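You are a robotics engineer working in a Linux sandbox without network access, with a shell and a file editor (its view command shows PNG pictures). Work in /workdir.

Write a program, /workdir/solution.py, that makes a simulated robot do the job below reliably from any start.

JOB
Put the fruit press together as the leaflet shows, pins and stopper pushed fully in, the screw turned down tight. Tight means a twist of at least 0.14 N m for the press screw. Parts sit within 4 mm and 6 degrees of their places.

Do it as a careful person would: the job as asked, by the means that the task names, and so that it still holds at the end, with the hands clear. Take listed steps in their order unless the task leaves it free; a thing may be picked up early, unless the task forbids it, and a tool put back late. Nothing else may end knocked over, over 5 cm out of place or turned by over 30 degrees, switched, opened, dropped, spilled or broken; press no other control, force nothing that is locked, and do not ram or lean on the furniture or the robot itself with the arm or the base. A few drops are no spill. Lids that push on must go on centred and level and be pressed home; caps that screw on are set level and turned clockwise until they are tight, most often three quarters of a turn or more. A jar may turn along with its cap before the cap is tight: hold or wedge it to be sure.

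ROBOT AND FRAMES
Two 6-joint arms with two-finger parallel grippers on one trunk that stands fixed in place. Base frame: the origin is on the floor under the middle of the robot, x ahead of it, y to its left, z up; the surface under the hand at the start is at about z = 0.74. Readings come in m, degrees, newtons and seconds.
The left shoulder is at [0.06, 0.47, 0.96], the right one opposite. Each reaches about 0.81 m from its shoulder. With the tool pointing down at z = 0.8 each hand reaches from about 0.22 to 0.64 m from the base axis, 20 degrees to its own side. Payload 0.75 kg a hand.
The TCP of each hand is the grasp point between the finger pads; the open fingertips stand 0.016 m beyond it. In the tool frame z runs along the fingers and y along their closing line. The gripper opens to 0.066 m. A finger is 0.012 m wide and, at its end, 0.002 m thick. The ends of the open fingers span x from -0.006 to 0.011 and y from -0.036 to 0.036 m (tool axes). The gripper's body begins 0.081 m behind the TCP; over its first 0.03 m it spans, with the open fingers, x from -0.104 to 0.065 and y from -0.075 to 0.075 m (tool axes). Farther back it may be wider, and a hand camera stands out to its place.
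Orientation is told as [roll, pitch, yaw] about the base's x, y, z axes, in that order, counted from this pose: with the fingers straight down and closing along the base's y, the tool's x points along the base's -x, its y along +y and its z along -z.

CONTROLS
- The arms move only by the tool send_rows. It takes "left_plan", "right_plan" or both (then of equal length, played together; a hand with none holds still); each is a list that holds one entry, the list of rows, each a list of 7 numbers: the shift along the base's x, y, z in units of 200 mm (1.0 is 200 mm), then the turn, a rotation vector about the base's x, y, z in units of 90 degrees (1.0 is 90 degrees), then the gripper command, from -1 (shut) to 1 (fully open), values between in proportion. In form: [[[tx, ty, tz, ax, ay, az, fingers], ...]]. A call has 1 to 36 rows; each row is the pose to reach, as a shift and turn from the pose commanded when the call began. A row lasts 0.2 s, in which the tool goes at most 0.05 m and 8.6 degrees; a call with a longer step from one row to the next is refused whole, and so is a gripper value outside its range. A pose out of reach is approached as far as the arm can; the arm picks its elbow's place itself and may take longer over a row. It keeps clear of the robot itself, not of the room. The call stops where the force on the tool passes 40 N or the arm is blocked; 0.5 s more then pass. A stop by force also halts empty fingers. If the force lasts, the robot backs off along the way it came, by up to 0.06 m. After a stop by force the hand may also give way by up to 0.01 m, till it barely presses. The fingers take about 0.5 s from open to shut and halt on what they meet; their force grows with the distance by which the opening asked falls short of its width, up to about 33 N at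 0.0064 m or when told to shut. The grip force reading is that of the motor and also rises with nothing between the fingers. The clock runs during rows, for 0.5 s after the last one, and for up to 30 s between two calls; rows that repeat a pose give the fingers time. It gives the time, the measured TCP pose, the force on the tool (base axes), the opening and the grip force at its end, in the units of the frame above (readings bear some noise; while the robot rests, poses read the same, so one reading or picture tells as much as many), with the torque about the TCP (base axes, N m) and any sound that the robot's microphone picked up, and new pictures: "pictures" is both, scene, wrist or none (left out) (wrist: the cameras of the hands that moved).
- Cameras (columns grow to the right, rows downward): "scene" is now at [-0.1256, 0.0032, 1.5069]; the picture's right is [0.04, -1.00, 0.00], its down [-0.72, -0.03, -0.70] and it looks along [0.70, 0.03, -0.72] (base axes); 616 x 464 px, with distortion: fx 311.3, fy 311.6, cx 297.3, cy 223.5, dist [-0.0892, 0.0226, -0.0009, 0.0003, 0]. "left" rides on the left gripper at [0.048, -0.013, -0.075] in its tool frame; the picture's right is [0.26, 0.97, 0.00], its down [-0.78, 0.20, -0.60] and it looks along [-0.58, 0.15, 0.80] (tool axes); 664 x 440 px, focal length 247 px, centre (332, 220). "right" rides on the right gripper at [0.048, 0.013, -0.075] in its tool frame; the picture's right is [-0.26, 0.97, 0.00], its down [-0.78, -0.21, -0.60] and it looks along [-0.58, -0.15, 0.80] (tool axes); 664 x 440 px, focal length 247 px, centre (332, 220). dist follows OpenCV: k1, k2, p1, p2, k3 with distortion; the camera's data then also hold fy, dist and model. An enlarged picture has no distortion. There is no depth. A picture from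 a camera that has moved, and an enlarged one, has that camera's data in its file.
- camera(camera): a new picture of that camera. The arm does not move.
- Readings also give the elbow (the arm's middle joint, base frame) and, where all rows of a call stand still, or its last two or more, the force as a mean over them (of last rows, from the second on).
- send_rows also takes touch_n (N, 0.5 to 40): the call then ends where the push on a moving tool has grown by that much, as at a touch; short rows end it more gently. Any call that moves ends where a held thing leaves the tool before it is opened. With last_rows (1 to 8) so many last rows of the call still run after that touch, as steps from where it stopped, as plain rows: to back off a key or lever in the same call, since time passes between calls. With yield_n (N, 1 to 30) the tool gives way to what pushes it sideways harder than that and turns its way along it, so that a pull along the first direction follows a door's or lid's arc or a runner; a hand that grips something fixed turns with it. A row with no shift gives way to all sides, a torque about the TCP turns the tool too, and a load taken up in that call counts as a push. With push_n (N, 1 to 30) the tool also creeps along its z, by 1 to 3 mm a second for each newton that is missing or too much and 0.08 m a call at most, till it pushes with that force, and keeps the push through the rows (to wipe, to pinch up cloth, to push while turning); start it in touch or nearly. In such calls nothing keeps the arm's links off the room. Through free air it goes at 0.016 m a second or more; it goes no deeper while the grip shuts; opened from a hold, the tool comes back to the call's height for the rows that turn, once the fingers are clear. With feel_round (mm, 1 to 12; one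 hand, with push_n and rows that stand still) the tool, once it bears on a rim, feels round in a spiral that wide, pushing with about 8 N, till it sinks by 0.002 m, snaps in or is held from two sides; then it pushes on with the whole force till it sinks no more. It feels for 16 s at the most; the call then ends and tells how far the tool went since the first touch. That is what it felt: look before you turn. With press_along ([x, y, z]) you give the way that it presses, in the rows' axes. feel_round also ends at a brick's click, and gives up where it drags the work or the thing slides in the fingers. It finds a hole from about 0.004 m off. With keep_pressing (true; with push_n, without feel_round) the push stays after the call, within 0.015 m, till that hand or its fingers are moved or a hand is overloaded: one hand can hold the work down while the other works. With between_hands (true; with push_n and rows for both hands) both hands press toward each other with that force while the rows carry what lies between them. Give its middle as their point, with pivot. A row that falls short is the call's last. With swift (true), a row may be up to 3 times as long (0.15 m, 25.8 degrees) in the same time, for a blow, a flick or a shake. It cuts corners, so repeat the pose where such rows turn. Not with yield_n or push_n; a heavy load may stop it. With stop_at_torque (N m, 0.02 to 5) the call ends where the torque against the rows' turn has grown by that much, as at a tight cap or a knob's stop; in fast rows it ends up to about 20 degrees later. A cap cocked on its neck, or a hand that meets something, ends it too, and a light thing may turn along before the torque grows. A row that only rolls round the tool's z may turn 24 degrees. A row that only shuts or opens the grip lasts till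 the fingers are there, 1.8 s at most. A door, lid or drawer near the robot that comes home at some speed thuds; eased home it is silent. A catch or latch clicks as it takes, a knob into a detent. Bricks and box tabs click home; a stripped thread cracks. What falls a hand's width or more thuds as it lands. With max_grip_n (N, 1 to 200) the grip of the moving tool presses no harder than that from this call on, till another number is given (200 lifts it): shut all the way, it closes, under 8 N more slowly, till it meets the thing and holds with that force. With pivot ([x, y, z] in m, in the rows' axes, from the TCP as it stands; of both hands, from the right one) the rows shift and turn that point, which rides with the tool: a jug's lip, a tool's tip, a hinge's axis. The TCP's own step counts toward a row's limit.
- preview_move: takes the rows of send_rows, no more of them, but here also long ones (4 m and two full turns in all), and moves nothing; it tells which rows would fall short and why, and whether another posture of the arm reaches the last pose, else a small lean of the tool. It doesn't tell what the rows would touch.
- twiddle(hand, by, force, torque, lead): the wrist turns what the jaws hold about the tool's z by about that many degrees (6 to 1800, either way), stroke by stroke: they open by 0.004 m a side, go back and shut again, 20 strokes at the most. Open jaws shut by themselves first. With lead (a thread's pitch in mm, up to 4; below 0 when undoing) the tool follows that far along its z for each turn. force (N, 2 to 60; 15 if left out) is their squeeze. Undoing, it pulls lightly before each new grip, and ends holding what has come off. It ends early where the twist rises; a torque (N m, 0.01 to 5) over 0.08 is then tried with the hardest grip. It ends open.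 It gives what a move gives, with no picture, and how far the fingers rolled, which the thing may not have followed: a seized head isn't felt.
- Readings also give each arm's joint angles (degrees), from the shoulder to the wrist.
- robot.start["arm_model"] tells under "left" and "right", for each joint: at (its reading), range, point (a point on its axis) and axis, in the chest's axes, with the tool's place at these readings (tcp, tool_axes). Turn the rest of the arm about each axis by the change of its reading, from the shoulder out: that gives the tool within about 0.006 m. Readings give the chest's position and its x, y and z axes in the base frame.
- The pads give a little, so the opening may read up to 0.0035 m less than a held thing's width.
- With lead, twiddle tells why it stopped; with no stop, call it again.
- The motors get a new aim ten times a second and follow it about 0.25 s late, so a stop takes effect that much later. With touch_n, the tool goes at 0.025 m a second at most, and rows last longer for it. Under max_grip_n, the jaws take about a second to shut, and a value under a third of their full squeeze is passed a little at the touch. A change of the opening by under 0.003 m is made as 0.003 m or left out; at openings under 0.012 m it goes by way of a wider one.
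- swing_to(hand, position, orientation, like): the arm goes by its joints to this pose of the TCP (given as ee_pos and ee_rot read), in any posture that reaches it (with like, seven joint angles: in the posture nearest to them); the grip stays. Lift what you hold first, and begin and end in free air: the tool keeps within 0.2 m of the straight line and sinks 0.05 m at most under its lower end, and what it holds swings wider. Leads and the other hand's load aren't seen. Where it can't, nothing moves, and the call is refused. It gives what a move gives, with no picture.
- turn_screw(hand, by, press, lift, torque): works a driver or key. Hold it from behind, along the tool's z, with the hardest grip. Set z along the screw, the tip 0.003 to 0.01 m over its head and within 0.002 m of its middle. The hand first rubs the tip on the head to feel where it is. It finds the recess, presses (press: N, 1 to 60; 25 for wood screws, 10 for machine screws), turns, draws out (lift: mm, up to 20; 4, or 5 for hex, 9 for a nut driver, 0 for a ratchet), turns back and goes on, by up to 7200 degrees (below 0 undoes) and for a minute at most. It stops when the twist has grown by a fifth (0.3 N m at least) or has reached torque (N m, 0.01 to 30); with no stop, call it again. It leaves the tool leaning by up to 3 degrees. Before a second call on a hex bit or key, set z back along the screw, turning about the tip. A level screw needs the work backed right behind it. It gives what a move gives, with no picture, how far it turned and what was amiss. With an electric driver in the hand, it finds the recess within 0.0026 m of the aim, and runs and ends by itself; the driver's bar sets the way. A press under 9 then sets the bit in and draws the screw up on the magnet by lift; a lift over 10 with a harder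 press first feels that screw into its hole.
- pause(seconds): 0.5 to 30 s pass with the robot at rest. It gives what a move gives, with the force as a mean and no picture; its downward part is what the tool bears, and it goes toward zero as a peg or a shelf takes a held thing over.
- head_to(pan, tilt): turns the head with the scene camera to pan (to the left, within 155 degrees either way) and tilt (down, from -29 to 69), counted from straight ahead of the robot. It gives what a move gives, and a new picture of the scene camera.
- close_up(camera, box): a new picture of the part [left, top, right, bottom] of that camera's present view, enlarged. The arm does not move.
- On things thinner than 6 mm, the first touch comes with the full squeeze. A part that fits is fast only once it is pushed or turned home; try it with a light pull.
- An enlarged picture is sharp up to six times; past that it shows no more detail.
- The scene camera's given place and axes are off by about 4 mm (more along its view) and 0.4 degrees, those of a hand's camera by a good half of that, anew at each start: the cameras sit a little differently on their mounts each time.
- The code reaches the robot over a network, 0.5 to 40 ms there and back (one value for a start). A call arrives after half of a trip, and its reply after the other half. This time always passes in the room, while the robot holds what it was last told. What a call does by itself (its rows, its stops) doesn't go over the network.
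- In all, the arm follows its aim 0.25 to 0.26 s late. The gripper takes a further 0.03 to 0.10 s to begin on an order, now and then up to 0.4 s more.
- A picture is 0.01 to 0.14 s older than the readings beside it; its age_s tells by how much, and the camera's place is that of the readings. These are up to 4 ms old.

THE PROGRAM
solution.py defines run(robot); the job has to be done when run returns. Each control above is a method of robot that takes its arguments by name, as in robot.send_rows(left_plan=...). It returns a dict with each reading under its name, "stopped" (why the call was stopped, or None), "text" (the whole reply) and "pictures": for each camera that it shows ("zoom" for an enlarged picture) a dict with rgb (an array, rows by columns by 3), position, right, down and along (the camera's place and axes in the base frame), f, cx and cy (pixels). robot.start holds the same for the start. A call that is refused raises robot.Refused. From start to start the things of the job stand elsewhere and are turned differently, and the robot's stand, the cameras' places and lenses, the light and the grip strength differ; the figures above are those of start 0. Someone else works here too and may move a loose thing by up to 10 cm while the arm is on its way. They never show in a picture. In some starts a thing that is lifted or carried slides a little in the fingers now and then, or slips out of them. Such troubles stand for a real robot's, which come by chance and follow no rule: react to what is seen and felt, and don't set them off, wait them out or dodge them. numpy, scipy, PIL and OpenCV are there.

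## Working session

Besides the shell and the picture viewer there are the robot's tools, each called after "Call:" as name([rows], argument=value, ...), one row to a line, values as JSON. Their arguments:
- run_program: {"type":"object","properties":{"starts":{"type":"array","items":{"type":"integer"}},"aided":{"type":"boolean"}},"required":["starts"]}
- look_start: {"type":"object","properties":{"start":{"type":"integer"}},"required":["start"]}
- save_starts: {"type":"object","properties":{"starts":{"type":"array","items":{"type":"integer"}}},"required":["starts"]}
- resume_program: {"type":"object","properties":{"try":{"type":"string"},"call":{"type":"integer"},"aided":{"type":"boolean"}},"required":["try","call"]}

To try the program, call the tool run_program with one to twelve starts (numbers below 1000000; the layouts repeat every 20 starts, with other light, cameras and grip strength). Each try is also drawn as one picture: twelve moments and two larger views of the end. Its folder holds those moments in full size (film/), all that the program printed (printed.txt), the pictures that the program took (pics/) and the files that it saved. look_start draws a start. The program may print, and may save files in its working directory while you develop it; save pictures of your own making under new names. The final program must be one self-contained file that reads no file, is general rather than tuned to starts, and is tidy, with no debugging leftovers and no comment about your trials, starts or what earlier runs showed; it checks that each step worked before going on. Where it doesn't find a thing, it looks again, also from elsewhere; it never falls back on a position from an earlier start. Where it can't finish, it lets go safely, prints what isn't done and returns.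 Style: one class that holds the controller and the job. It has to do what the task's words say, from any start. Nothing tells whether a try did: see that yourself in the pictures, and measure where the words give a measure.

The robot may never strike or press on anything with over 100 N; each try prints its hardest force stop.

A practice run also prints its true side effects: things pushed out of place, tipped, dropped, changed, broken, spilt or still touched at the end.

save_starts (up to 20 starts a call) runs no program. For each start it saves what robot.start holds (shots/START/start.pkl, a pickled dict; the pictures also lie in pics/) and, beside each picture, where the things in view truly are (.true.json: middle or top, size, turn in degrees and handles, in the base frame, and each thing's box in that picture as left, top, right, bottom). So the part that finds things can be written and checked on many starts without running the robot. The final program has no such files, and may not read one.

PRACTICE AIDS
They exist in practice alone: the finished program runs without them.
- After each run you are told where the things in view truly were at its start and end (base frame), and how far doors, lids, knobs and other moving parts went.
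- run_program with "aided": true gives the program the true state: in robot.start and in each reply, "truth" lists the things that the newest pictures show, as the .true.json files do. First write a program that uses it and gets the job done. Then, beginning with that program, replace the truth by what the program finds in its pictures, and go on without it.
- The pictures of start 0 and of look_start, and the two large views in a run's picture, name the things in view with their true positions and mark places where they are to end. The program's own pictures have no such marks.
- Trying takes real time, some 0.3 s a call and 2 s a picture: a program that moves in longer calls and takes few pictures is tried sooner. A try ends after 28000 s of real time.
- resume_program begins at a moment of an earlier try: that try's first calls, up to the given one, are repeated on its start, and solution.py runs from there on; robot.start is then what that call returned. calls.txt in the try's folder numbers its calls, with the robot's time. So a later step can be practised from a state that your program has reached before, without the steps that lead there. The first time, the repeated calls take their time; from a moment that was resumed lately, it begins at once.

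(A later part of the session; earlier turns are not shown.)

Call:
run_program(starts=[117,118,119,120,121,122,123,124,125,126,127,128])

```text
start 117: the program ran to its end; ended at 1617 s after 936 calls; force stops 0; side effects: none; picture: runs/055_start117/film.png
truly, at the start (base frame, m): basket stave middle [0.6, 0.441, 0.801], turned -90.0 degrees; basket stave middle [0.6, 0.377, 0.801], turned -90.0 degrees; basket stave middle [0.6, 0.313, 0.801], turned -90.0 degrees; basket stave middle [0.6, 0.249, 0.801], turned -90.0 degrees; basket stave middle [0.66, 0.441, 0.801], turned -90.0 degrees; basket stave middle [0.66, 0.377, 0.801], turned -90.0 degrees; basket stave middle [0.66, 0.313, 0.801], turned -90.0 degrees; basket stave middle [0.66, 0.249, 0.801], turned -90.0 degrees; wide black hoop middle [0.4, 0.26, 0.753], turned -77.0 degrees; narrow bright hoop middle [0.457, 0.482, 0.748], turned -70.0 degrees; press plunger middle [0.398, -0.125, 0.807], turned -61.0 degrees; thrust cap middle [0.459, -0.282, 0.75], turned -98.0 degrees; press yoke middle [0.565, -0.385, 0.856], turned 0.0 degrees; yoke pin middle [0.601, -0.213, 0.761], turned -90.0 degrees; yoke pin middle [0.601, -0.255, 0.761], turned -90.0 degrees; spout stopper middle [0.601, -0.297, 0.761], turned -90.0 degrees
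truly, at the end (base frame, m): basket stave middle [0.562, -0.007, 0.821], turned 157.0 degrees; basket stave middle [0.529, 0.073, 0.821], turned 68.0 degrees; basket stave middle [0.528, 0.026, 0.821], turned 113.0 degrees; basket stave middle [0.641, 0.074, 0.822], turned -67.0 degrees; basket stave middle [0.609, 0.106, 0.821], turned -23.0 degrees; basket stave middle [0.562, 0.107, 0.822], turned 22.0 degrees; basket stave middle [0.641, 0.027, 0.822], turned -113.0 degrees; basket stave middle [0.608, -0.006, 0.821], turned -157.0 degrees; wide black hoop middle [0.585, 0.05, 0.789], turned 103.0 degrees; narrow bright hoop middle [0.584, 0.05, 0.86], turned 156.0 degrees; press plunger middle [0.586, 0.052, 0.843], turned -65.0 degrees; thrust cap middle [0.586, 0.051, 0.909], turned -22.0 degrees; press yoke middle [0.584, 0.051, 0.876], turned 90.0 degrees; yoke pin middle [0.572, -0.047, 0.799], turned -89.0 degrees; yoke pin middle [0.572, 0.148, 0.799], turned -91.0 degrees; spout stopper middle [0.433, 0.05, 0.772], turned -89.0 degrees
Mishap: the plunger has slipped out of the fingers.
The press is put together.

start 118: the program ran to its end; ended at 1470 s after 845 calls; force stops 4, the hardest at 44 N; side effects: none; picture: runs/055_start118/film.png
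truly, at the start (base frame, m): basket stave middle [0.6, 0.441, 0.801], turned -90.0 degrees; basket stave middle [0.6, 0.377, 0.801], turned -90.0 degrees; basket stave middle [0.6, 0.313, 0.801], turned -90.0 degrees; basket stave middle [0.6, 0.249, 0.801], turned -90.0 degrees; basket stave middle [0.66, 0.441, 0.801], turned -90.0 degrees; basket stave middle [0.66, 0.377, 0.801], turned -90.0 degrees; basket stave middle [0.66, 0.313, 0.801], turned -90.0 degrees; basket stave middle [0.66, 0.249, 0.801], turned -90.0 degrees; wide black hoop middle [0.448, 0.228, 0.753], turned -100.0 degrees; narrow bright hoop middle [0.452, 0.406, 0.748], turned -86.0 degrees; press plunger middle [0.387, -0.16, 0.807], turned -90.0 degrees; thrust cap middle [0.472, -0.309, 0.75], turned -97.0 degrees; press yoke middle [0.565, -0.385, 0.856], turned 0.0 degrees; yoke pin middle [0.601, -0.213, 0.761], turned -90.0 degrees; yoke pin middle [0.601, -0.255, 0.761], turned -90.0 degrees; spout stopper middle [0.601, -0.297, 0.761], turned -90.0 degrees
truly, at the end (base frame, m): basket stave middle [0.562, -0.006, 0.821], turned 157.0 degrees; basket stave middle [0.528, 0.074, 0.821], turned 67.0 degrees; basket stave middle [0.641, 0.073, 0.821], turned -68.0 degrees; basket stave middle [0.562, 0.106, 0.821], turned 23.0 degrees; basket stave middle [0.528, 0.026, 0.821], turned 112.0 degrees; basket stave middle [0.609, 0.106, 0.821], turned -23.0 degrees; basket stave middle [0.641, 0.026, 0.821], turned -112.0 degrees; basket stave middle [0.608, -0.007, 0.821], turned -157.0 degrees; wide black hoop middle [0.584, 0.049, 0.789], turned -24.0 degrees; narrow bright hoop middle [0.585, 0.05, 0.86], turned -174.0 degrees; press plunger middle [0.586, 0.05, 0.843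], turned -73.0 degrees; thrust cap middle [0.586, 0.05, 0.909], turned 38.0 degrees; press yoke middle [0.584, 0.051, 0.876], turned 90.0 degrees; yoke pin middle [0.572, -0.048, 0.799], turned -89.0 degrees; yoke pin middle [0.572, 0.148, 0.799], turned -92.0 degrees; spout stopper middle [0.433, 0.05, 0.771], turned -88.0 degrees
The press is put together.

start 119: the program ran to its end; ended at 1566 s after 881 calls; force stops 0; side effects: none; picture: runs/055_start119/film.png
truly, at the start (base frame, m): basket stave middle [0.6, 0.441, 0.801], turned -90.0 degrees; basket stave middle [0.6, 0.377, 0.801], turned -90.0 degrees; basket stave middle [0.6, 0.313, 0.801], turned -90.0 degrees; basket stave middle [0.6, 0.249, 0.801], turned -90.0 degrees; basket stave middle [0.66, 0.441, 0.801], turned -90.0 degrees; basket stave middle [0.66, 0.377, 0.801], turned -90.0 degrees; basket stave middle [0.66, 0.313, 0.801], turned -90.0 degrees; basket stave middle [0.66, 0.249, 0.801], turned -90.0 degrees; wide black hoop middle [0.47, 0.242, 0.753], turned -104.0 degrees; narrow bright hoop middle [0.471, 0.492, 0.748], turned -92.0 degrees; press plunger middle [0.512, -0.115, 0.807], turned -105.0 degrees; thrust cap middle [0.488, -0.272, 0.75], turned -96.0 degrees; press yoke middle [0.565, -0.385, 0.856], turned 0.0 degrees; yoke pin middle [0.601, -0.213, 0.761], turned -90.0 degrees; yoke pin middle [0.601, -0.255, 0.761], turned -90.0 degrees; spout stopper middle [0.601, -0.297, 0.761], turned -90.0 degrees
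truly, at the end (base frame, m): basket stave middle [0.561, -0.006, 0.822], turned 158.0 degrees; basket stave middle [0.529, 0.073, 0.821], turned 67.0 degrees; basket stave middle [0.529, 0.026, 0.822], turned 113.0 degrees; basket stave middle [0.642, 0.073, 0.821], turned -67.0 degrees; basket stave middle [0.608, 0.107, 0.821], turned -22.0 degrees; basket stave middle [0.561, 0.106, 0.821], turned 22.0 degrees; basket stave middle [0.641, 0.027, 0.821], turned -112.0 degrees; basket stave middle [0.608, -0.006, 0.822], turned -157.0 degrees; wide black hoop middle [0.585, 0.049, 0.789], turned -44.0 degrees; narrow bright hoop middle [0.585, 0.052, 0.86], turned 133.0 degrees; press plunger middle [0.584, 0.051, 0.843], turned -42.0 degrees; thrust cap middle [0.584, 0.05, 0.909], turned 24.0 degrees; press yoke middle [0.585, 0.051, 0.876], turned 90.0 degrees; yoke pin middle [0.572, -0.048, 0.799], turned -89.0 degrees; yoke pin middle [0.572, 0.148, 0.799], turned -95.0 degrees; spout stopper middle [0.432, 0.05, 0.771], turned -89.0 degrees
The press is put together.

start 120: the program ran to its end; ended at 1590 s after 910 calls; force stops 0; side effects: none; picture: runs/055_start120/film.png
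truly, at the start (base frame, m): basket stave middle [0.6, 0.441, 0.801], turned -90.0 degrees; basket stave middle [0.6, 0.377, 0.801], turned -90.0 degrees; basket stave middle [0.6, 0.313, 0.801], turned -90.0 degrees; basket stave middle [0.6, 0.249, 0.801], turned -90.0 degrees; basket stave middle [0.66, 0.441, 0.801], turned -90.0 degrees; basket stave middle [0.66, 0.377, 0.801], turned -90.0 degrees; basket stave middle [0.66, 0.313, 0.801], turned -90.0 degrees; basket stave middle [0.66, 0.249, 0.801], turned -90.0 degrees; wide black hoop middle [0.382, 0.277, 0.753], turned -82.0 degrees; narrow bright hoop middle [0.384, 0.468, 0.748], turned -107.0 degrees; press plunger middle [0.36, -0.065, 0.807], turned -67.0 degrees; thrust cap middle [0.468, -0.287, 0.75], turned -117.0 degrees; press yoke middle [0.565, -0.385, 0.856], turned 0.0 degrees; yoke pin middle [0.601, -0.213, 0.761], turned -90.0 degrees; yoke pin middle [0.601, -0.255, 0.761], turned -90.0 degrees; spout stopper middle [0.601, -0.297, 0.761], turned -90.0 degrees
truly, at the end (base frame, m): basket stave middle [0.561, -0.006, 0.821], turned 157.0 degrees; basket stave middle [0.528, 0.074, 0.821], turned 67.0 degrees; basket stave middle [0.561, 0.106, 0.821], turned 22.0 degrees; basket stave middle [0.641, 0.073, 0.821], turned -67.0 degrees; basket stave middle [0.528, 0.027, 0.822], turned 111.0 degrees; basket stave middle [0.609, 0.107, 0.821], turned -23.0 degrees; basket stave middle [0.641, 0.027, 0.822], turned -113.0 degrees; basket stave middle [0.608, -0.007, 0.821], turned -158.0 degrees; wide black hoop middle [0.585, 0.05, 0.789], turned 173.0 degrees; narrow bright hoop middle [0.584, 0.05, 0.86], turned 56.0 degrees; press plunger middle [0.585, 0.05, 0.843],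 turned -127.0 degrees; thrust cap middle [0.584, 0.051, 0.909], turned -42.0 degrees; press yoke middle [0.584, 0.051, 0.876], turned 90.0 degrees; yoke pin middle [0.572, -0.048, 0.799], turned -89.0 degrees; yoke pin middle [0.572, 0.148, 0.799], turned -91.0 degrees; spout stopper middle [0.432, 0.05, 0.771], turned -88.0 degrees
Mishap: the fingers have missed the stave 4.
Mishap: the wide hoop is not where it was.
The press is put together.

start 121: the program ran to its end; ended at 1713 s after 958 calls; force stops 0; side effects: none; picture: runs/055_start121/film.png
truly, at the start (base frame, m): basket stave middle [0.6, 0.441, 0.801], turned -90.0 degrees; basket stave middle [0.6, 0.377, 0.801], turned -90.0 degrees; basket stave middle [0.6, 0.313, 0.801], turned -90.0 degrees; basket stave middle [0.6, 0.249, 0.801], turned -90.0 degrees; basket stave middle [0.66, 0.441, 0.801], turned -90.0 degrees; basket stave middle [0.66, 0.377, 0.801], turned -90.0 degrees; basket stave middle [0.66, 0.313, 0.801], turned -90.0 degrees; basket stave middle [0.66, 0.249, 0.801], turned -90.0 degrees; wide black hoop middle [0.403, 0.271, 0.753], turned -79.0 degrees; narrow bright hoop middle [0.389, 0.448, 0.748], turned -86.0 degrees; press plunger middle [0.443, -0.168, 0.807], turned -73.0 degrees; thrust cap middle [0.536, -0.295, 0.75], turned -85.0 degrees; press yoke middle [0.565, -0.385, 0.856], turned 0.0 degrees; yoke pin middle [0.601, -0.213, 0.761], turned -90.0 degrees; yoke pin middle [0.601, -0.255, 0.761], turned -90.0 degrees; spout stopper middle [0.601, -0.297, 0.761], turned -90.0 degrees
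truly, at the end (base frame, m): basket stave middle [0.562, -0.007, 0.821], turned 158.0 degrees; basket stave middle [0.528, 0.073, 0.821], turned 68.0 degrees; basket stave middle [0.53, 0.026, 0.822], turned 114.0 degrees; basket stave middle [0.641, 0.073, 0.821], turned -68.0 degrees; basket stave middle [0.609, 0.107, 0.821], turned -22.0 degrees; basket stave middle [0.561, 0.107, 0.821], turned 23.0 degrees; basket stave middle [0.641, 0.027, 0.821], turned -113.0 degrees; basket stave middle [0.608, -0.006, 0.822], turned -157.0 degrees; wide black hoop middle [0.585, 0.05, 0.789], turned 100.0 degrees; narrow bright hoop middle [0.584, 0.051, 0.86], turned 95.0 degrees; press plunger middle [0.585, 0.05, 0.843], turned -44.0 degrees; thrust cap middle [0.585, 0.05, 0.909], turned -102.0 degrees; press yoke middle [0.585, 0.051, 0.876], turned 90.0 degrees; yoke pin middle [0.572, -0.047, 0.799], turned -89.0 degrees; yoke pin middle [0.572, 0.148, 0.799], turned -108.0 degrees; spout stopper middle [0.432, 0.05, 0.771], turned -87.0 degrees
Mishap: the cap is not where it was.
Mishap: the pin 0 has slipped out of the fingers.
The press is put together.

start 122: the program ran to its end; ended at 3712 s after 1738 calls; force stops 0; side effects: none; picture: runs/055_start122/film.png
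truly, at the start (base frame, m): basket stave middle [0.6, 0.441, 0.801], turned -90.0 degrees; basket stave middle [0.6, 0.377, 0.801], turned -90.0 degrees; basket stave middle [0.6, 0.313, 0.801], turned -90.0 degrees; basket stave middle [0.6, 0.249, 0.801], turned -90.0 degrees; basket stave middle [0.66, 0.441, 0.801], turned -90.0 degrees; basket stave middle [0.66, 0.377, 0.801], turned -90.0 degrees; basket stave middle [0.66, 0.313, 0.801], turned -90.0 degrees; basket stave middle [0.66, 0.249, 0.801], turned -90.0 degrees; wide black hoop middle [0.388, 0.176, 0.753], turned -123.0 degrees; narrow bright hoop middle [0.369, 0.376, 0.748], turned -92.0 degrees; press plunger middle [0.479, -0.166, 0.807], turned -107.0 degrees; thrust cap middle [0.51, -0.297, 0.75], turned -98.0 degrees; press yoke middle [0.565, -0.385, 0.856], turned 0.0 degrees; yoke pin middle [0.601, -0.213, 0.761], turned -90.0 degrees; yoke pin middle [0.595, -0.256, 0.761], turned -85.0 degrees; spout stopper middle [0.601, -0.297, 0.761], turned -90.0 degrees
truly, at the end (base frame, m): basket stave middle [0.563, -0.005, 0.822], turned 157.0 degrees; basket stave middle [0.529, 0.073, 0.821], turned 67.0 degrees; basket stave middle [0.529, 0.027, 0.821], turned 112.0 degrees; basket stave middle [0.641, 0.073, 0.821], turned -67.0 degrees; basket stave middle [0.609, 0.106, 0.821], turned -23.0 degrees; basket stave middle [0.561, 0.107, 0.821], turned 22.0 degrees; basket stave middle [0.608, -0.006, 0.822], turned -158.0 degrees; basket stave middle [0.641, 0.027, 0.821], turned -112.0 degrees; wide black hoop middle [0.585, 0.05, 0.789], turned -66.0 degrees; narrow bright hoop middle [0.585, 0.052, 0.86], turned -3.0 degrees; press plunger middle [0.586, 0.051, 0.843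], turned -136.0 degrees; thrust cap middle [0.586, 0.05, 0.909], turned -8.0 degrees; press yoke middle [0.586, 0.05, 0.876], turned 90.0 degrees; yoke pin middle [0.572, -0.047, 0.799], turned -89.0 degrees; spout stopper middle [0.601, -0.297, 0.761], turned -90.0 degrees; press screw middle [0.685, -0.165, 0.799], turned -90.0 degrees
Mishap: the stave 7 has slipped out of the fingers.
Mishap: the plunger is not seen in the fingers.
Mishap: the pin 1 is not where it was.
Mishap: the pin 1 is not found.
Mishap: the pin 1 is not found.
Mishap: the pin 1 is not found.
Mishap: the pin 1 is not found.
Mishap: the pin 1 is not found.
Mishap: the pin 1 is not found.
Mishap: the pin 1 is not found.
Mishap: the pin 1 is not found.
Mishap: the pin 1 is not found.
Not done: pin 1, screw, stopper, tightening the screw

start 123: the program ran to its end; ended at 1645 s after 942 calls; force stops 0; side effects: none; picture: runs/055_start123/film.png
truly, at the start (base frame, m): basket stave middle [0.6, 0.441, 0.801], turned -90.0 degrees; basket stave middle [0.6, 0.377, 0.801], turned -90.0 degrees; basket stave middle [0.6, 0.313, 0.801], turned -90.0 degrees; basket stave middle [0.6, 0.249, 0.801], turned -90.0 degrees; basket stave middle [0.66, 0.441, 0.801], turned -90.0 degrees; basket stave middle [0.66, 0.377, 0.801], turned -90.0 degrees; basket stave middle [0.66, 0.313, 0.801], turned -90.0 degrees; basket stave middle [0.66, 0.249, 0.801], turned -90.0 degrees; wide black hoop middle [0.383, 0.272, 0.753], turned -95.0 degrees; narrow bright hoop middle [0.411, 0.489, 0.748], turned -72.0 degrees; press plunger middle [0.389, -0.122, 0.807], turned -84.0 degrees; thrust cap middle [0.433, -0.251, 0.75], turned -109.0 degrees; press yoke middle [0.565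, -0.385, 0.856], turned 0.0 degrees; yoke pin middle [0.601, -0.213, 0.761], turned -90.0 degrees; yoke pin middle [0.601, -0.255, 0.761], turned -90.0 degrees; spout stopper middle [0.601, -0.297, 0.761], turned -90.0 degrees
truly, at the end (base frame, m): basket stave middle [0.562, -0.006, 0.821], turned 156.0 degrees; basket stave middle [0.528, 0.074, 0.821], turned 67.0 degrees; basket stave middle [0.529, 0.026, 0.821], turned 113.0 degrees; basket stave middle [0.641, 0.073, 0.822], turned -67.0 degrees; basket stave middle [0.609, 0.106, 0.821], turned -22.0 degrees; basket stave middle [0.562, 0.107, 0.821], turned 22.0 degrees; basket stave middle [0.641, 0.027, 0.821], turned -113.0 degrees; basket stave middle [0.608, -0.006, 0.821], turned -157.0 degrees; wide black hoop middle [0.585, 0.049, 0.789], turned 96.0 degrees; narrow bright hoop middle [0.585, 0.05, 0.86], turned 94.0 degrees; press plunger middle [0.585, 0.052, 0.843], turned -54.0 degrees; thrust cap middle [0.586, 0.051, 0.909], turned -7.0 degrees; press yoke middle [0.585, 0.051, 0.876], turned 90.0 degrees; yoke pin middle [0.572, -0.047, 0.799], turned -89.0 degrees; yoke pin middle [0.572, 0.148, 0.799], turned -91.0 degrees; spout stopper middle [0.432, 0.05, 0.771], turned -88.0 degrees
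Mishap: the narrow hoop is not where it was.
The press is put together.

start 124: the program ran to its end; ended at 1938 s after 1069 calls; force stops 0; side effects: none; picture: runs/055_start124/film.png
truly, at the start (base frame, m): basket stave middle [0.6, 0.441, 0.801], turned -90.0 degrees; basket stave middle [0.6, 0.377, 0.801], turned -90.0 degrees; basket stave middle [0.6, 0.313, 0.801], turned -90.0 degrees; basket stave middle [0.6, 0.249, 0.801], turned -90.0 degrees; basket stave middle [0.66, 0.441, 0.801], turned -90.0 degrees; basket stave middle [0.66, 0.377, 0.801], turned -90.0 degrees; basket stave middle [0.66, 0.313, 0.801], turned -90.0 degrees; basket stave middle [0.66, 0.249, 0.801], turned -90.0 degrees; wide black hoop middle [0.431, 0.22, 0.753], turned -107.0 degrees; narrow bright hoop middle [0.467, 0.423, 0.748], turned -96.0 degrees; press plunger middle [0.457, -0.114, 0.807], turned -116.0 degrees; thrust cap middle [0.498, -0.301, 0.75], turned -96.0 degrees; press yoke middle [0.565, -0.385, 0.856], turned 0.0 degrees; yoke pin middle [0.601, -0.213, 0.761], turned -90.0 degrees; yoke pin middle [0.601, -0.255, 0.761], turned -90.0 degrees; spout stopper middle [0.601, -0.297, 0.761], turned -90.0 degrees
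truly, at the end (base frame, m): basket stave middle [0.561, -0.007, 0.821], turned 157.0 degrees; basket stave middle [0.529, 0.073, 0.822], turned 67.0 degrees; basket stave middle [0.641, 0.026, 0.822], turned -113.0 degrees; basket stave middle [0.641, 0.074, 0.822], turned -67.0 degrees; basket stave middle [0.609, 0.106, 0.821], turned -22.0 degrees; basket stave middle [0.561, 0.107, 0.821], turned 22.0 degrees; basket stave middle [0.609, -0.006, 0.821], turned -158.0 degrees; basket stave middle [0.53, 0.027, 0.822], turned 113.0 degrees; wide black hoop middle [0.585, 0.049, 0.789], turned -52.0 degrees; narrow bright hoop middle [0.584, 0.05, 0.86], turned 129.0 degrees; press plunger middle [0.585, 0.05, 0.843], turned -100.0 degrees; thrust cap middle [0.586, 0.049, 0.909], turned -36.0 degrees; press yoke middle [0.585, 0.05, 0.876], turned 90.0 degrees; yoke pin middle [0.572, -0.048, 0.799], turned -88.0 degrees; yoke pin middle [0.572, 0.148, 0.799], turned -95.0 degrees; spout stopper middle [0.432, 0.05, 0.771], turned -90.0 degrees
Mishap: the stave 7 has slipped out of the fingers.
Mishap: the wide hoop has slipped out of the fingers.
Mishap: the pin 1 has slipped out of the fingers.
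The press is put together.

start 125: the program ran to its end; ended at 3546 s after 1265 calls; force stops 0; side effects: none; picture: runs/055_start125/film.png
truly, at the start (base frame, m): basket stave middle [0.6, 0.441, 0.801], turned -90.0 degrees; basket stave middle [0.6, 0.377, 0.801], turned -90.0 degrees; basket stave middle [0.6, 0.313, 0.801], turned -90.0 degrees; basket stave middle [0.6, 0.249, 0.801], turned -90.0 degrees; basket stave middle [0.66, 0.441, 0.801], turned -90.0 degrees; basket stave middle [0.66, 0.377, 0.801], turned -90.0 degrees; basket stave middle [0.66, 0.313, 0.801], turned -90.0 degrees; basket stave middle [0.66, 0.249, 0.801], turned -90.0 degrees; wide black hoop middle [0.391, 0.148, 0.753], turned -109.0 degrees; narrow bright hoop middle [0.414, 0.398, 0.748], turned -128.0 degrees; press plunger middle [0.44, -0.134, 0.807], turned -71.0 degrees; thrust cap middle [0.475, -0.252, 0.75], turned -108.0 degrees; press yoke middle [0.565, -0.385, 0.856], turned 0.0 degrees; yoke pin middle [0.601, -0.213, 0.761], turned -90.0 degrees; yoke pin middle [0.601, -0.255, 0.761], turned -90.0 degrees; spout stopper middle [0.601, -0.297, 0.761], turned -90.0 degrees
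truly, at the end (base frame, m): basket stave middle [0.562, -0.006, 0.821], turned 157.0 degrees; basket stave middle [0.528, 0.073, 0.821], turned 68.0 degrees; basket stave middle [0.565, 0.099, 0.822], turned 22.0 degrees; basket stave middle [0.641, 0.073, 0.821], turned -66.0 degrees; basket stave middle [0.528, 0.026, 0.821], turned 113.0 degrees; basket stave middle [0.609, 0.107, 0.821], turned -22.0 degrees; basket stave middle [0.642, 0.027, 0.821], turned -112.0 degrees; basket stave middle [0.609, -0.007, 0.821], turned -157.0 degrees; wide black hoop middle [0.248, 0.009, 0.753], turned -14.0 degrees; narrow bright hoop middle [0.414, 0.398, 0.748], turned -128.0 degrees; press plunger middle [0.44, -0.134, 0.807], turned -71.0 degrees; thrust cap middle [0.475, -0.252, 0.75], turned -108.0 degrees; press yoke middle [0.565, -0.385, 0.856], turned 0.0 degrees; yoke pin middle [0.601, -0.213, 0.761], turned -90.0 degrees; yoke pin middle [0.601, -0.255, 0.761], turned -90.0 degrees; spout stopper middle [0.601, -0.297, 0.761], turned -90.0 degrees
Mishap: the wide hoop has slipped out of the fingers.
Mishap: the wide hoop is not found.
Mishap: the wide hoop is not found.
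Mishap: the wide hoop is not found.
Mishap: the wide hoop is not found.
Mishap: the wide hoop is not found.
Mishap: the wide hoop is not found.
Mishap: the wide hoop is not found.
Mishap: the wide hoop is not found.
Mishap: the wide hoop is not found.
Not done: wide hoop, narrow hoop, plunger, cap, yoke, pin 0, pin 1, screw, stopper, tightening the screw

start 126: the program ran to its end; ended at 1506 s after 876 calls; force stops 0; side effects: none; picture: runs/055_start126/film.png
truly, at the start (base frame, m): basket stave middle [0.6, 0.441, 0.801], turned -90.0 degrees; basket stave middle [0.6, 0.377, 0.801], turned -90.0 degrees; basket stave middle [0.6, 0.313, 0.801], turned -90.0 degrees; basket stave middle [0.6, 0.249, 0.801], turned -90.0 degrees; basket stave middle [0.66, 0.441, 0.801], turned -90.0 degrees; basket stave middle [0.66, 0.377, 0.801], turned -90.0 degrees; basket stave middle [0.66, 0.313, 0.801], turned -90.0 degrees; basket stave middle [0.66, 0.249, 0.801], turned -90.0 degrees; wide black hoop middle [0.453, 0.244, 0.753], turned -114.0 degrees; narrow bright hoop middle [0.405, 0.447, 0.748], turned -79.0 degrees; press plunger middle [0.402, -0.109, 0.807], turned -103.0 degrees; thrust cap middle [0.391, -0.292, 0.75], turned -67.0 degrees; press yoke middle [0.565, -0.385, 0.856], turned 0.0 degrees; yoke pin middle [0.601, -0.213, 0.761], turned -90.0 degrees; yoke pin middle [0.601, -0.255, 0.761], turned -90.0 degrees; spout stopper middle [0.601, -0.297, 0.761], turned -90.0 degrees
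truly, at the end (base frame, m): basket stave middle [0.562, -0.006, 0.821], turned 157.0 degrees; basket stave middle [0.528, 0.074, 0.821], turned 67.0 degrees; basket stave middle [0.529, 0.027, 0.822], turned 112.0 degrees; basket stave middle [0.641, 0.073, 0.822], turned -67.0 degrees; basket stave middle [0.608, 0.107, 0.822], turned -22.0 degrees; basket stave middle [0.561, 0.107, 0.821], turned 23.0 degrees; basket stave middle [0.641, 0.027, 0.821], turned -113.0 degrees; basket stave middle [0.608, -0.007, 0.821], turned -157.0 degrees; wide black hoop middle [0.585, 0.05, 0.789], turned -68.0 degrees; narrow bright hoop middle [0.584, 0.05, 0.86], turned -79.0 degrees; press plunger middle [0.585, 0.051, 0.843], turned -72.0 degrees; thrust cap middle [0.585, 0.051, 0.909], turned 82.0 degrees; press yoke middle [0.584, 0.051, 0.876], turned 90.0 degrees; yoke pin middle [0.572, -0.048, 0.799], turned -89.0 degrees; yoke pin middle [0.572, 0.148, 0.799], turned -94.0 degrees; spout stopper middle [0.432, 0.05, 0.771], turned -88.0 degrees
The press is put together.

start 127: the program ran to its end; ended at 1721 s after 999 calls; force stops 0; side effects: none; picture: runs/055_start127/film.png
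truly, at the start (base frame, m): basket stave middle [0.6, 0.441, 0.801], turned -90.0 degrees; basket stave middle [0.6, 0.377, 0.801], turned -90.0 degrees; basket stave middle [0.6, 0.313, 0.801], turned -90.0 degrees; basket stave middle [0.6, 0.249, 0.801], turned -90.0 degrees; basket stave middle [0.66, 0.441, 0.801], turned -90.0 degrees; basket stave middle [0.66, 0.377, 0.801], turned -90.0 degrees; basket stave middle [0.66, 0.313, 0.801], turned -90.0 degrees; basket stave middle [0.66, 0.249, 0.801], turned -90.0 degrees; wide black hoop middle [0.398, 0.287, 0.753], turned -85.0 degrees; narrow bright hoop middle [0.397, 0.482, 0.748], turned -84.0 degrees; press plunger middle [0.458, -0.126, 0.807], turned -78.0 degrees; thrust cap middle [0.505, -0.229, 0.75], turned -108.0 degrees; press yoke middle [0.565, -0.385, 0.856], turned 0.0 degrees; yoke pin middle [0.601, -0.213, 0.761], turned -90.0 degrees; yoke pin middle [0.601, -0.255, 0.761], turned -90.0 degrees; spout stopper middle [0.601, -0.297, 0.761], turned -90.0 degrees
truly, at the end (base frame, m): basket stave middle [0.561, -0.006, 0.821], turned 157.0 degrees; basket stave middle [0.528, 0.074, 0.822], turned 67.0 degrees; basket stave middle [0.529, 0.026, 0.821], turned 113.0 degrees; basket stave middle [0.641, 0.073, 0.821], turned -68.0 degrees; basket stave middle [0.562, 0.106, 0.821], turned 23.0 degrees; basket stave middle [0.608, 0.106, 0.821], turned -23.0 degrees; basket stave middle [0.641, 0.026, 0.822], turned -113.0 degrees; basket stave middle [0.608, -0.006, 0.822], turned -157.0 degrees; wide black hoop middle [0.586, 0.05, 0.789], turned 112.0 degrees; narrow bright hoop middle [0.585, 0.051, 0.86], turned 173.0 degrees; press plunger middle [0.585, 0.051, 0.843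], turned -78.0 degrees; thrust cap middle [0.585, 0.052, 0.909], turned -2.0 degrees; press yoke middle [0.585, 0.05, 0.876], turned 90.0 degrees; yoke pin middle [0.572, -0.048, 0.799], turned -88.0 degrees; yoke pin middle [0.572, 0.148, 0.799], turned -95.0 degrees; spout stopper middle [0.432, 0.05, 0.771], turned -91.0 degrees
Mishap: the screw is not seen in the fingers.
The press is put together.

start 128: the program ran to its end; ended at 1633 s after 906 calls; force stops 0; side effects: none; picture: runs/055_start128/film.png
truly, at the start (base frame, m): basket stave middle [0.6, 0.441, 0.801], turned -90.0 degrees; basket stave middle [0.6, 0.377, 0.801], turned -90.0 degrees; basket stave middle [0.6, 0.313, 0.801], turned -90.0 degrees; basket stave middle [0.6, 0.249, 0.801], turned -90.0 degrees; basket stave middle [0.66, 0.441, 0.801], turned -90.0 degrees; basket stave middle [0.66, 0.377, 0.801], turned -90.0 degrees; basket stave middle [0.66, 0.313, 0.801], turned -90.0 degrees; basket stave middle [0.66, 0.249, 0.801], turned -90.0 degrees; wide black hoop middle [0.442, 0.295, 0.753], turned -88.0 degrees; narrow bright hoop middle [0.459, 0.478, 0.748], turned -92.0 degrees; press plunger middle [0.426, -0.099, 0.807], turned -71.0 degrees; thrust cap middle [0.401, -0.294, 0.75], turned -120.0 degrees; press yoke middle [0.565, -0.385, 0.856], turned 0.0 degrees; yoke pin middle [0.601, -0.213, 0.761], turned -90.0 degrees; yoke pin middle [0.601, -0.255, 0.761], turned -90.0 degrees; spout stopper middle [0.601, -0.297, 0.761], turned -90.0 degrees
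truly, at the end (base frame, m): basket stave middle [0.562, -0.006, 0.821], turned 157.0 degrees; basket stave middle [0.528, 0.073, 0.821], turned 68.0 degrees; basket stave middle [0.562, 0.107, 0.821], turned 22.0 degrees; basket stave middle [0.641, 0.073, 0.822], turned -67.0 degrees; basket stave middle [0.529, 0.027, 0.822], turned 113.0 degrees; basket stave middle [0.608, 0.107, 0.821], turned -23.0 degrees; basket stave middle [0.641, 0.026, 0.821], turned -113.0 degrees; basket stave middle [0.609, -0.006, 0.821], turned -158.0 degrees; wide black hoop middle [0.585, 0.05, 0.789], turned 78.0 degrees; narrow bright hoop middle [0.584, 0.05, 0.86], turned 118.0 degrees; press plunger middle [0.585, 0.051, 0.843], turned -41.0 degrees; thrust cap middle [0.585, 0.051, 0.909], turned -2.0 degrees; press yoke middle [0.584, 0.051, 0.876], turned 90.0 degrees; yoke pin middle [0.572, -0.047, 0.799], turned -89.0 degrees; yoke pin middle [0.572, 0.148, 0.799], turned -95.0 degrees; spout stopper middle [0.433, 0.05, 0.772], turned -90.0 degrees
Mishap: the pin 1 has slipped out of the fingers.
The press is put together.
```

```bash
cd /workdir; cat off.py; cat fs.py; cat cp.py; head -5 runs/055_start122/calls.txt; ls runs/055_start122 | head; cat src/c_search.py
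```

```text
"""offline reconstruction of self-contained runs (no logs): b=world(run, done); views(b, run, ns)"""
from harness import *
from dv import *
import functools,json,glob
@functools.lru_cache(None)
def picmap(run):
    calls=[l.split() for l in open(f'/workdir/runs/{run}/calls.txt')]
    ns=[int(c[0]) for c in calls if c[3] in('camera','close_up','head_to')]
    fs=sorted([f for f in glob.glob(f'/workdir/runs/{run}/pics/*.png') if int(os.path.basename(f).split('_')[0])>0],key=lambda f:int(os.path.basename(f).split('_')[0]))
    return dict(zip(ns,fs))
def pic(run,n):
    f=picmap(run)[n]; d=json.load(open(f[:-3]+'json')); d['rgb']=np.array(Image.open(f).convert('RGB')); return d
class Fake:
    Refused=Exception
    def __init__(s,run): s.run=run; s.n=4; s.start=pickle.load(open('/workdir/shots/0/start.pkl','rb'))
    def head_to(s,**k): s.n+=1; return {**s.start,'pictures':{'scene':pic(s.run,s.n)}}
    def close_up(s,**k): s.n+=1; return {'pictures':{'zoom':pic(s.run,s.n)}}
def parked(b,hand):
    arm=b.arms[hand]; arm.joints=solve_arm(hand,b.park_pose(hand)); f=links(hand,arm.joints); arm.width=OPEN; arm.post=None
    b.put(hand,b.park_pose(hand)); b.pose[f'{hand} upper arm'],b.pose[f'{hand} forearm']=f.upper,f.fore
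def world(run,done=()):
    b=Dev(Fake(run)); b.draw=False; b.say=lambda *a:None; f=f'/workdir/tmp/w_{run}.pkl'
    if os.path.exists(f):
        b.pose,b.parent=pickle.load(open(f,'rb'))
        for n in b.pose:
            if kind_of(n) in SHAPES: b.shape[n]=SHAPES[kind_of(n)]
    else:
        note=b.note; b.note=lambda r:r
        for h in SIDE: parked(b,h)
        b.survey(0); pickle.dump((b.pose,b.parent),open(f,'wb'))
    for h in SIDE: parked(b,h)
    for n in done:
        if n=='staves':
            for k,s in enumerate(b.slots()): b.parent[f'stave {k}']=None; b.put(f'stave {k}',s.pose)
        else: b.parent[n]=None; b.put(n,b.places()[n].pose)
    return b
def cam_pose(d):
    l,_,r=np.linalg.svd(np.array([d['right'],d['down'],d['along']]).T); return pose_of(d['position'],l@r)
def views(b,run,ns,name,widths={}):
    """ns: call numbers, with a hand's full picture before its close-up where there is one"""
    out=[]; known=b.pose[name]; b.put(name,at())
    for n in ns:
        d=pic(run,abs(n)); p=d['position']
        if p[2]>1.4: cam='scene'
        else:
            ee=cam_pose(d); cam=min(SIDE,key=lambda h:np.linalg.norm((ee@inverse(inverse(b.pose[h])@b.pose[h+' camera']))[:3,3]-SHOULDER[h])) if not isinstance(widths.get(n),str) else widths[n]
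        v=b.view_of(cam,d); v.n=n
        if cam in SIDE:
            arm=b.arms[cam]
            if 'zoom' not in picmap(run)[n] or arm.post is None:
                tool=cam_pose(d)@inverse(b.pose[cam+' camera'])@b.pose[cam]; b.put(cam,tool); j=solve_arm(cam,tool)
                if j is not None: arm.joints=j; f=links(cam,j); b.pose[f'{cam} upper arm'],b.pose[f'{cam} forearm']=f.upper,f.fore
                arm.post=None; start=b.pose[cam]; best=None
                for k in range(4):
                    b.put(cam,start); b.fit([v],{cam:b.hand_spread(cam)},b.others(name)); r=b.fit([v],{cam:spread(4,1)},b.others(name))
                    if best is None or r.evidence>best[0]: best=(r.evidence,b.pose[cam],r.overall)
                b.put(cam,best[1]); arm.post=b.pose[cam]; print('   hand',cam,n,'%.2f'%best[2])
            else: b.fit([v],{cam:spread(.3,.08)},b.others(name))
        if 'zoom' in picmap(run)[n]: out.append(v)
    b.put(name,known); return out
import sys,glob
from dv import *
from PIL import ImageDraw
run=sorted(glob.glob(f"/workdir/runs/{sys.argv[1]}*"))[0]; ims=[]
for n in sys.argv[4:]:
    f=glob.glob(f'{run}/pics/{int(n[1:]):03d}_*.png')[0] if n[0]=='r' else f'{run}/fits/{int(n):04d}.jpg'
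    i=Image.open(f).convert('RGB'); ImageDraw.Draw(i).text((3,3),n,fill=(255,255,0),font_size=20); ims.append(np.array(i))
sheet(ims,int(sys.argv[2]),sc=float(sys.argv[3]))
"""sheet of a run's raw pictures by call number range: cp.py RUN cols scale a b [step] [camfilter]"""
import sys,glob,os,numpy as np,cv2
from PIL import Image
from dv import sheet
run,cols,sc,a,b=sys.argv[1],int(sys.argv[2]),float(sys.argv[3]),int(sys.argv[4]),int(sys.argv[5]); step=int(sys.argv[6]) if len(sys.argv)>6 else 1
calls=[l.split() for l in open(f'runs/{run}/calls.txt')]
ns=[(int(c[0]),c[1]) for c in calls if c[3] in('camera','close_up','head_to')]
fs=sorted([f for f in glob.glob(f'runs/{run}/pics/*.png') if int(os.path.basename(f).split('_')[0])>0],key=lambda f:int(os.path.basename(f).split('_')[0]))
ims=[]
for (n,t),f in zip(ns,fs):
    if a<=n<=b and (len(sys.argv)<8 or sys.argv[7] in f):
        im=cv2.resize(np.array(Image.open(f).convert('RGB')),None,fx=sc,fy=sc,interpolation=cv2.INTER_AREA); cv2.putText(im,f'{n} {t}s',(4,14),0,.5,(0,255,255),1); ims.append(im)
print(len(ns),len(fs),len(ims[::step])); sheet(ims[::step],cols)
1 1.8 s send_rows
2 3.2 s swing_to
3 5.0 s send_rows
4 7.6 s swing_to
5 8.6 s head_to
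calls.txt
film
film.png
pics
printed.txt
solution.py

    def looseness(self, name):
        """The twists by which a thing that nothing holds may be off its known pose."""
        sizes = LOOSENESS.get(kind_of(name), (1.2, (1.5, 1.5, 0)))
        if name in self.strayed:
            sizes = 2.5, max(3, 0.3 / np.ptp(self.shape[name].skin, axis=0).max())
        return spread(*sizes if kind_of(name) in GRASPS else ((1, 1, 0), (0, 0, 0.5)), self.pose[name][:3, :3])

    def match(self, views, name, leeway=0):
        """How well a body meets the views where it is known to be, give or take so many millimetres."""
        pose = self.pose[name]
        result = self.fit(views, {name: spread(leeway + 0.01, leeway / 3 + 0.01)}, self.visible(name), hunt=leeway > 0)
        self.put(name, pose)
        return result

    def review(self, views, name, guesses, enough=0.8):
        """Fit a thing from each of these poses, keep the best fit and return it."""
        found = []
        for pose in guesses:
            self.put(name, pose)
            result = self.fit(views, {name: self.looseness(name)}, self.visible(name))
            found.append((result.evidence - 2 * bool(found), result, self.pose[name]))
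            if result.overall > enough and result.met > 40:
                break
        _, result, pose = max(found, key=lambda match: match[0])
        self.put(name, pose)
        return result

    def render(self, view, names):
        """For each pixel of a view, which of these bodies it shows (-1 for none) and how far away that is."""
        eye, coarse = self.pose[view.eye], view.size // 3
        where = np.stack(np.meshgrid(*map(np.arange, coarse)), axis=-1).reshape(-1, 2)
        slopes = ((where + 0.5) * view.size / coarse - 0.5 - view.centre) / view.f
        far = carry(eye, 2 * np.c_[slopes, np.ones(len(where))])
        ray, solid, share = crossings(far, eye[:3, 3], *self.solids(names))
        bodies = np.repeat(np.arange(len(names)), [len(self.shape[name].sizes) for name in names])
        order, maps = np.argsort(share), np.full((len(where), 2), (-1, 2), np.float32)
        maps[ray[order]] = np.c_[bodies[solid], 2 * (1 - share)][order]
        maps = cv2.resize(maps.reshape(*coarse[::-1], 2), view.size.tolist(), interpolation=cv2.INTER_NEAREST_EXACT)
        return maps[..., 0], maps[..., 1]

    def unexplained(self, view, name):
        """The view without the edges of other things, with the depth that they leave free and the colours' worth.

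        A colour speaks for the thing where no other thing accounts for it, and its lack speaks against it.
        """
        screens = [body for body in self.screens(view) if body not in self.family(name)]
        owner, depth = self.render(view, screens)
        if view.camera in SIDE:
            depth = depth * ~self.finger_mask(view)
        known = (cv2.morphologyEx(owner, cv2.MORPH_GRADIENT, np.ones((4, 4))) > 0).astype(np.uint8)
        seen = self.samples(view, self.others(name))
        ends = np.stack([seen.where - 0.6 * seen.steps, seen.where + 0.6 * seen.steps], axis=1)
        cv2.polylines(known, list(ends.round().astype(np.int32)), False, 1, 3)
        light = view.image.sum(axis=2)
        usual = {colour: np.zeros_like(light) for colour in view.colours}
        for index in np.unique(owner[owner >= 0]).astype(int):
            usual[self.shape[screens[index]].tint][owner == index] = np.percentile(light[owner == index], 70)
        worth = {colour: np.where(mask, light > 1.25 * cv2.dilate(usual[colour], np.ones((7, 7))), -1.5)
                 for colour, mask in view.colours.items()}
        worth['brass'][view.colours['warm'] & ~view.colours['brass']] = -0.5
        gates = {colour: gate & (known == 0) for colour, gate in view.gates.items()}
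        return Record(**vars(view) | {'maps': {}, 'known': known > 0, 'gates': gates, 'depth': depth, 'worth': worth})

    def relief(self, name, corner, size):
        """How high the other things rise over the table, in square cells that begin at a corner."""
        cells = np.stack(np.meshgrid(*[np.arange(0, side, CELL) for side in size], [0], indexing='ij'), axis=-1)
        heights = np.zeros(cells.shape[:2])
        for frame, sizes in zip(*self.solids([thing for thing in self.others(name) if thing != 'leaflet'])):
            inside = distances(cells.reshape(-1, 3) + [*corner, frame[2, 3]], frame[None], sizes[None]) < -MM
            top = frame[2, 3] + abs(frame[2, :3]) @ sizes[:3] - TABLE
            heights = np.maximum(heights, top * inside.reshape(heights.shape))
        return heights

    def search(self, name, views, middle, reach, stances, tries, highest=MM):
        """Look for a thing that rests in one of these stances on whatever lies within reach of the middle.

        Returns the best matches, each as its merit and its pose. The model is left as it was.
        """
        known, family = self.pose[name], self.visible(name)
        self.put(name, at())
        views, border = [self.unexplained(view, name) for view in views], np.add(reach, (0.16, 0.16))
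        heights = self.relief(name, middle[:2] - border, 2 * border)
        step = np.clip(3 * np.linalg.norm(self.pose[views[0].eye][:3, 3] - middle) / views[0].f, 0.003, 0.005)
        ticks = [np.arange(-half, half + 1e-6, step) for half in np.broadcast_to(reach, 2)]
        grid = np.stack(np.meshgrid(*ticks, [0]), axis=-1).reshape(-1, 3)
        leads = []
        for stance in stances:
            self.put(name, shifted(stance, middle))
            feet = self.random.permutation(self.bounds(name) - middle)[:50]
            under = np.clip((feet[:, :2] + grid[:, None, :2] + border) / CELL + 0.5, 0, np.subtract(heights.shape, 1))
            rise = np.maximum(heights[tuple(under.astype(int).T)].T - feet[:, 2], 0).max(axis=1)
            shifts = (grid + rise[:, None] * UP)[rise < highest]
            for count, kept in ((6, 900), (40, 300)):
                colour = self.colour_worth(views, family, shifts, count)[0]
                best = np.argsort(-colour)[:kept if colour.any() else None]
                shifts, colour = shifts[best], colour[best]
            if len(shifts):
                score = colour + 4 * np.mean([self.edge_worth(view, family, shifts) for view in views], axis=0)
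                leads += [(score[k] - 2 * shifts[k, 2], shifted(self.pose[name], shifts[k]))
                          for k in np.argsort(-score)[:100]]
        leads.sort(key=lambda lead: -lead[0])
        tried, found, around = [], [], self.solids([thing for thing in self.others(name) if thing != 'leaflet'])
        for _, pose in leads:
            if len(tried) < tries and all(max(np.divide(gap(pose, other), (12, 25))) > 1 for other in tried):
                tried.append(pose)
                self.put(name, pose)
                doubt = spread((3, 3, 0), (0, 0, 6 * (len(stances) > 1))) if pose[2, 2] > 0.999 else spread(3, 7)
                merit = self.merit(views, name, [self.fit(views, {name: doubt}, family)])
                merit *= np.clip(1.6 + self.room(self.bounds(name), around) / 0.005, 0, 1)
                found.append((merit, self.pose[name]))
        self.put(name, known)
        return sorted(found, key=lambda match: -match[0])

    def merit(self, views, name, results):
        """How well a thing, fitted with these results, accounts for the edges and colours of the views."""
        met, shown = np.sum([(result.met, result.shown) for result in results], axis=0)
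        worth, share = self.colour_worth(views, self.visible(name), np.zeros((1, 3)), 40)[:, 0]
        return met / max(shown + 3, 40) * (np.clip(0.6 + 0.6 * worth / share, 0, 1) if share else 1)

    def in_sight(self, view, points):
        """Where points lie in a view, and whether nothing else hides them."""
        where, depth = self.project(view, points)
        framed = ((where > 0) & (where < view.size)).all(axis=-1)
        return where, framed & (depth < pixels(view.depth, where) + 0.005)

    def colour_worth(self, views, names, shifts, count):
        """For each shift of these bodies, the mean worth of the colours within them, and the share in sight."""
        sums = []
        for tint in {self.shape[name].tint for name in names} - {'any'}:
            core = np.concatenate([carry(self.pose[name], self.shape[name].core) for name in names
                                   if self.shape[name].tint == tint])
            core = core[np.unique(np.linspace(0, len(core) - 1, count).astype(int))] + shifts[:, None]
            for view in views:
                where, shown = self.in_sight(view, core)
                sums.append([(shown * pixels(view.worth[tint], where)).mean(axis=1), shown.mean(axis=1)])
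        return np.mean(sums, axis=0) if sums else np.zeros((2, len(shifts)))

    def edge_worth(self, view, names, shifts):
        """For each shift of these bodies, the share of their edges that lie on edges of the view, less chance."""
        eye = self.pose[view.eye][:3, 3] - np.median(shifts, axis=0)
        worth = []
        for name in names:
            points, steps = self.outline(name, eye)
            chosen = self.random.permutation(np.flatnonzero(~hidden(points, eye, *self.solids(names))))
            chosen = chosen[:max(20, 90 // len(names))]
            where, shown = self.in_sight(view, points[chosen] + shifts[:, None])
            along = self.project(view, points[chosen] + steps[chosen] + shifts[:, None])[0] - where
            gaps = self.edge_gaps(view, self.shape[name].colour, where, along[..., ::-1] * (1, -1))
            worth.append(shown * (1 / (1 + (gaps / 2.5) ** 2) - 0.15))
        return np.concatenate(worth, axis=1).sum(axis=1) / (1 + sum(part.shape[1] for part in worth))
```

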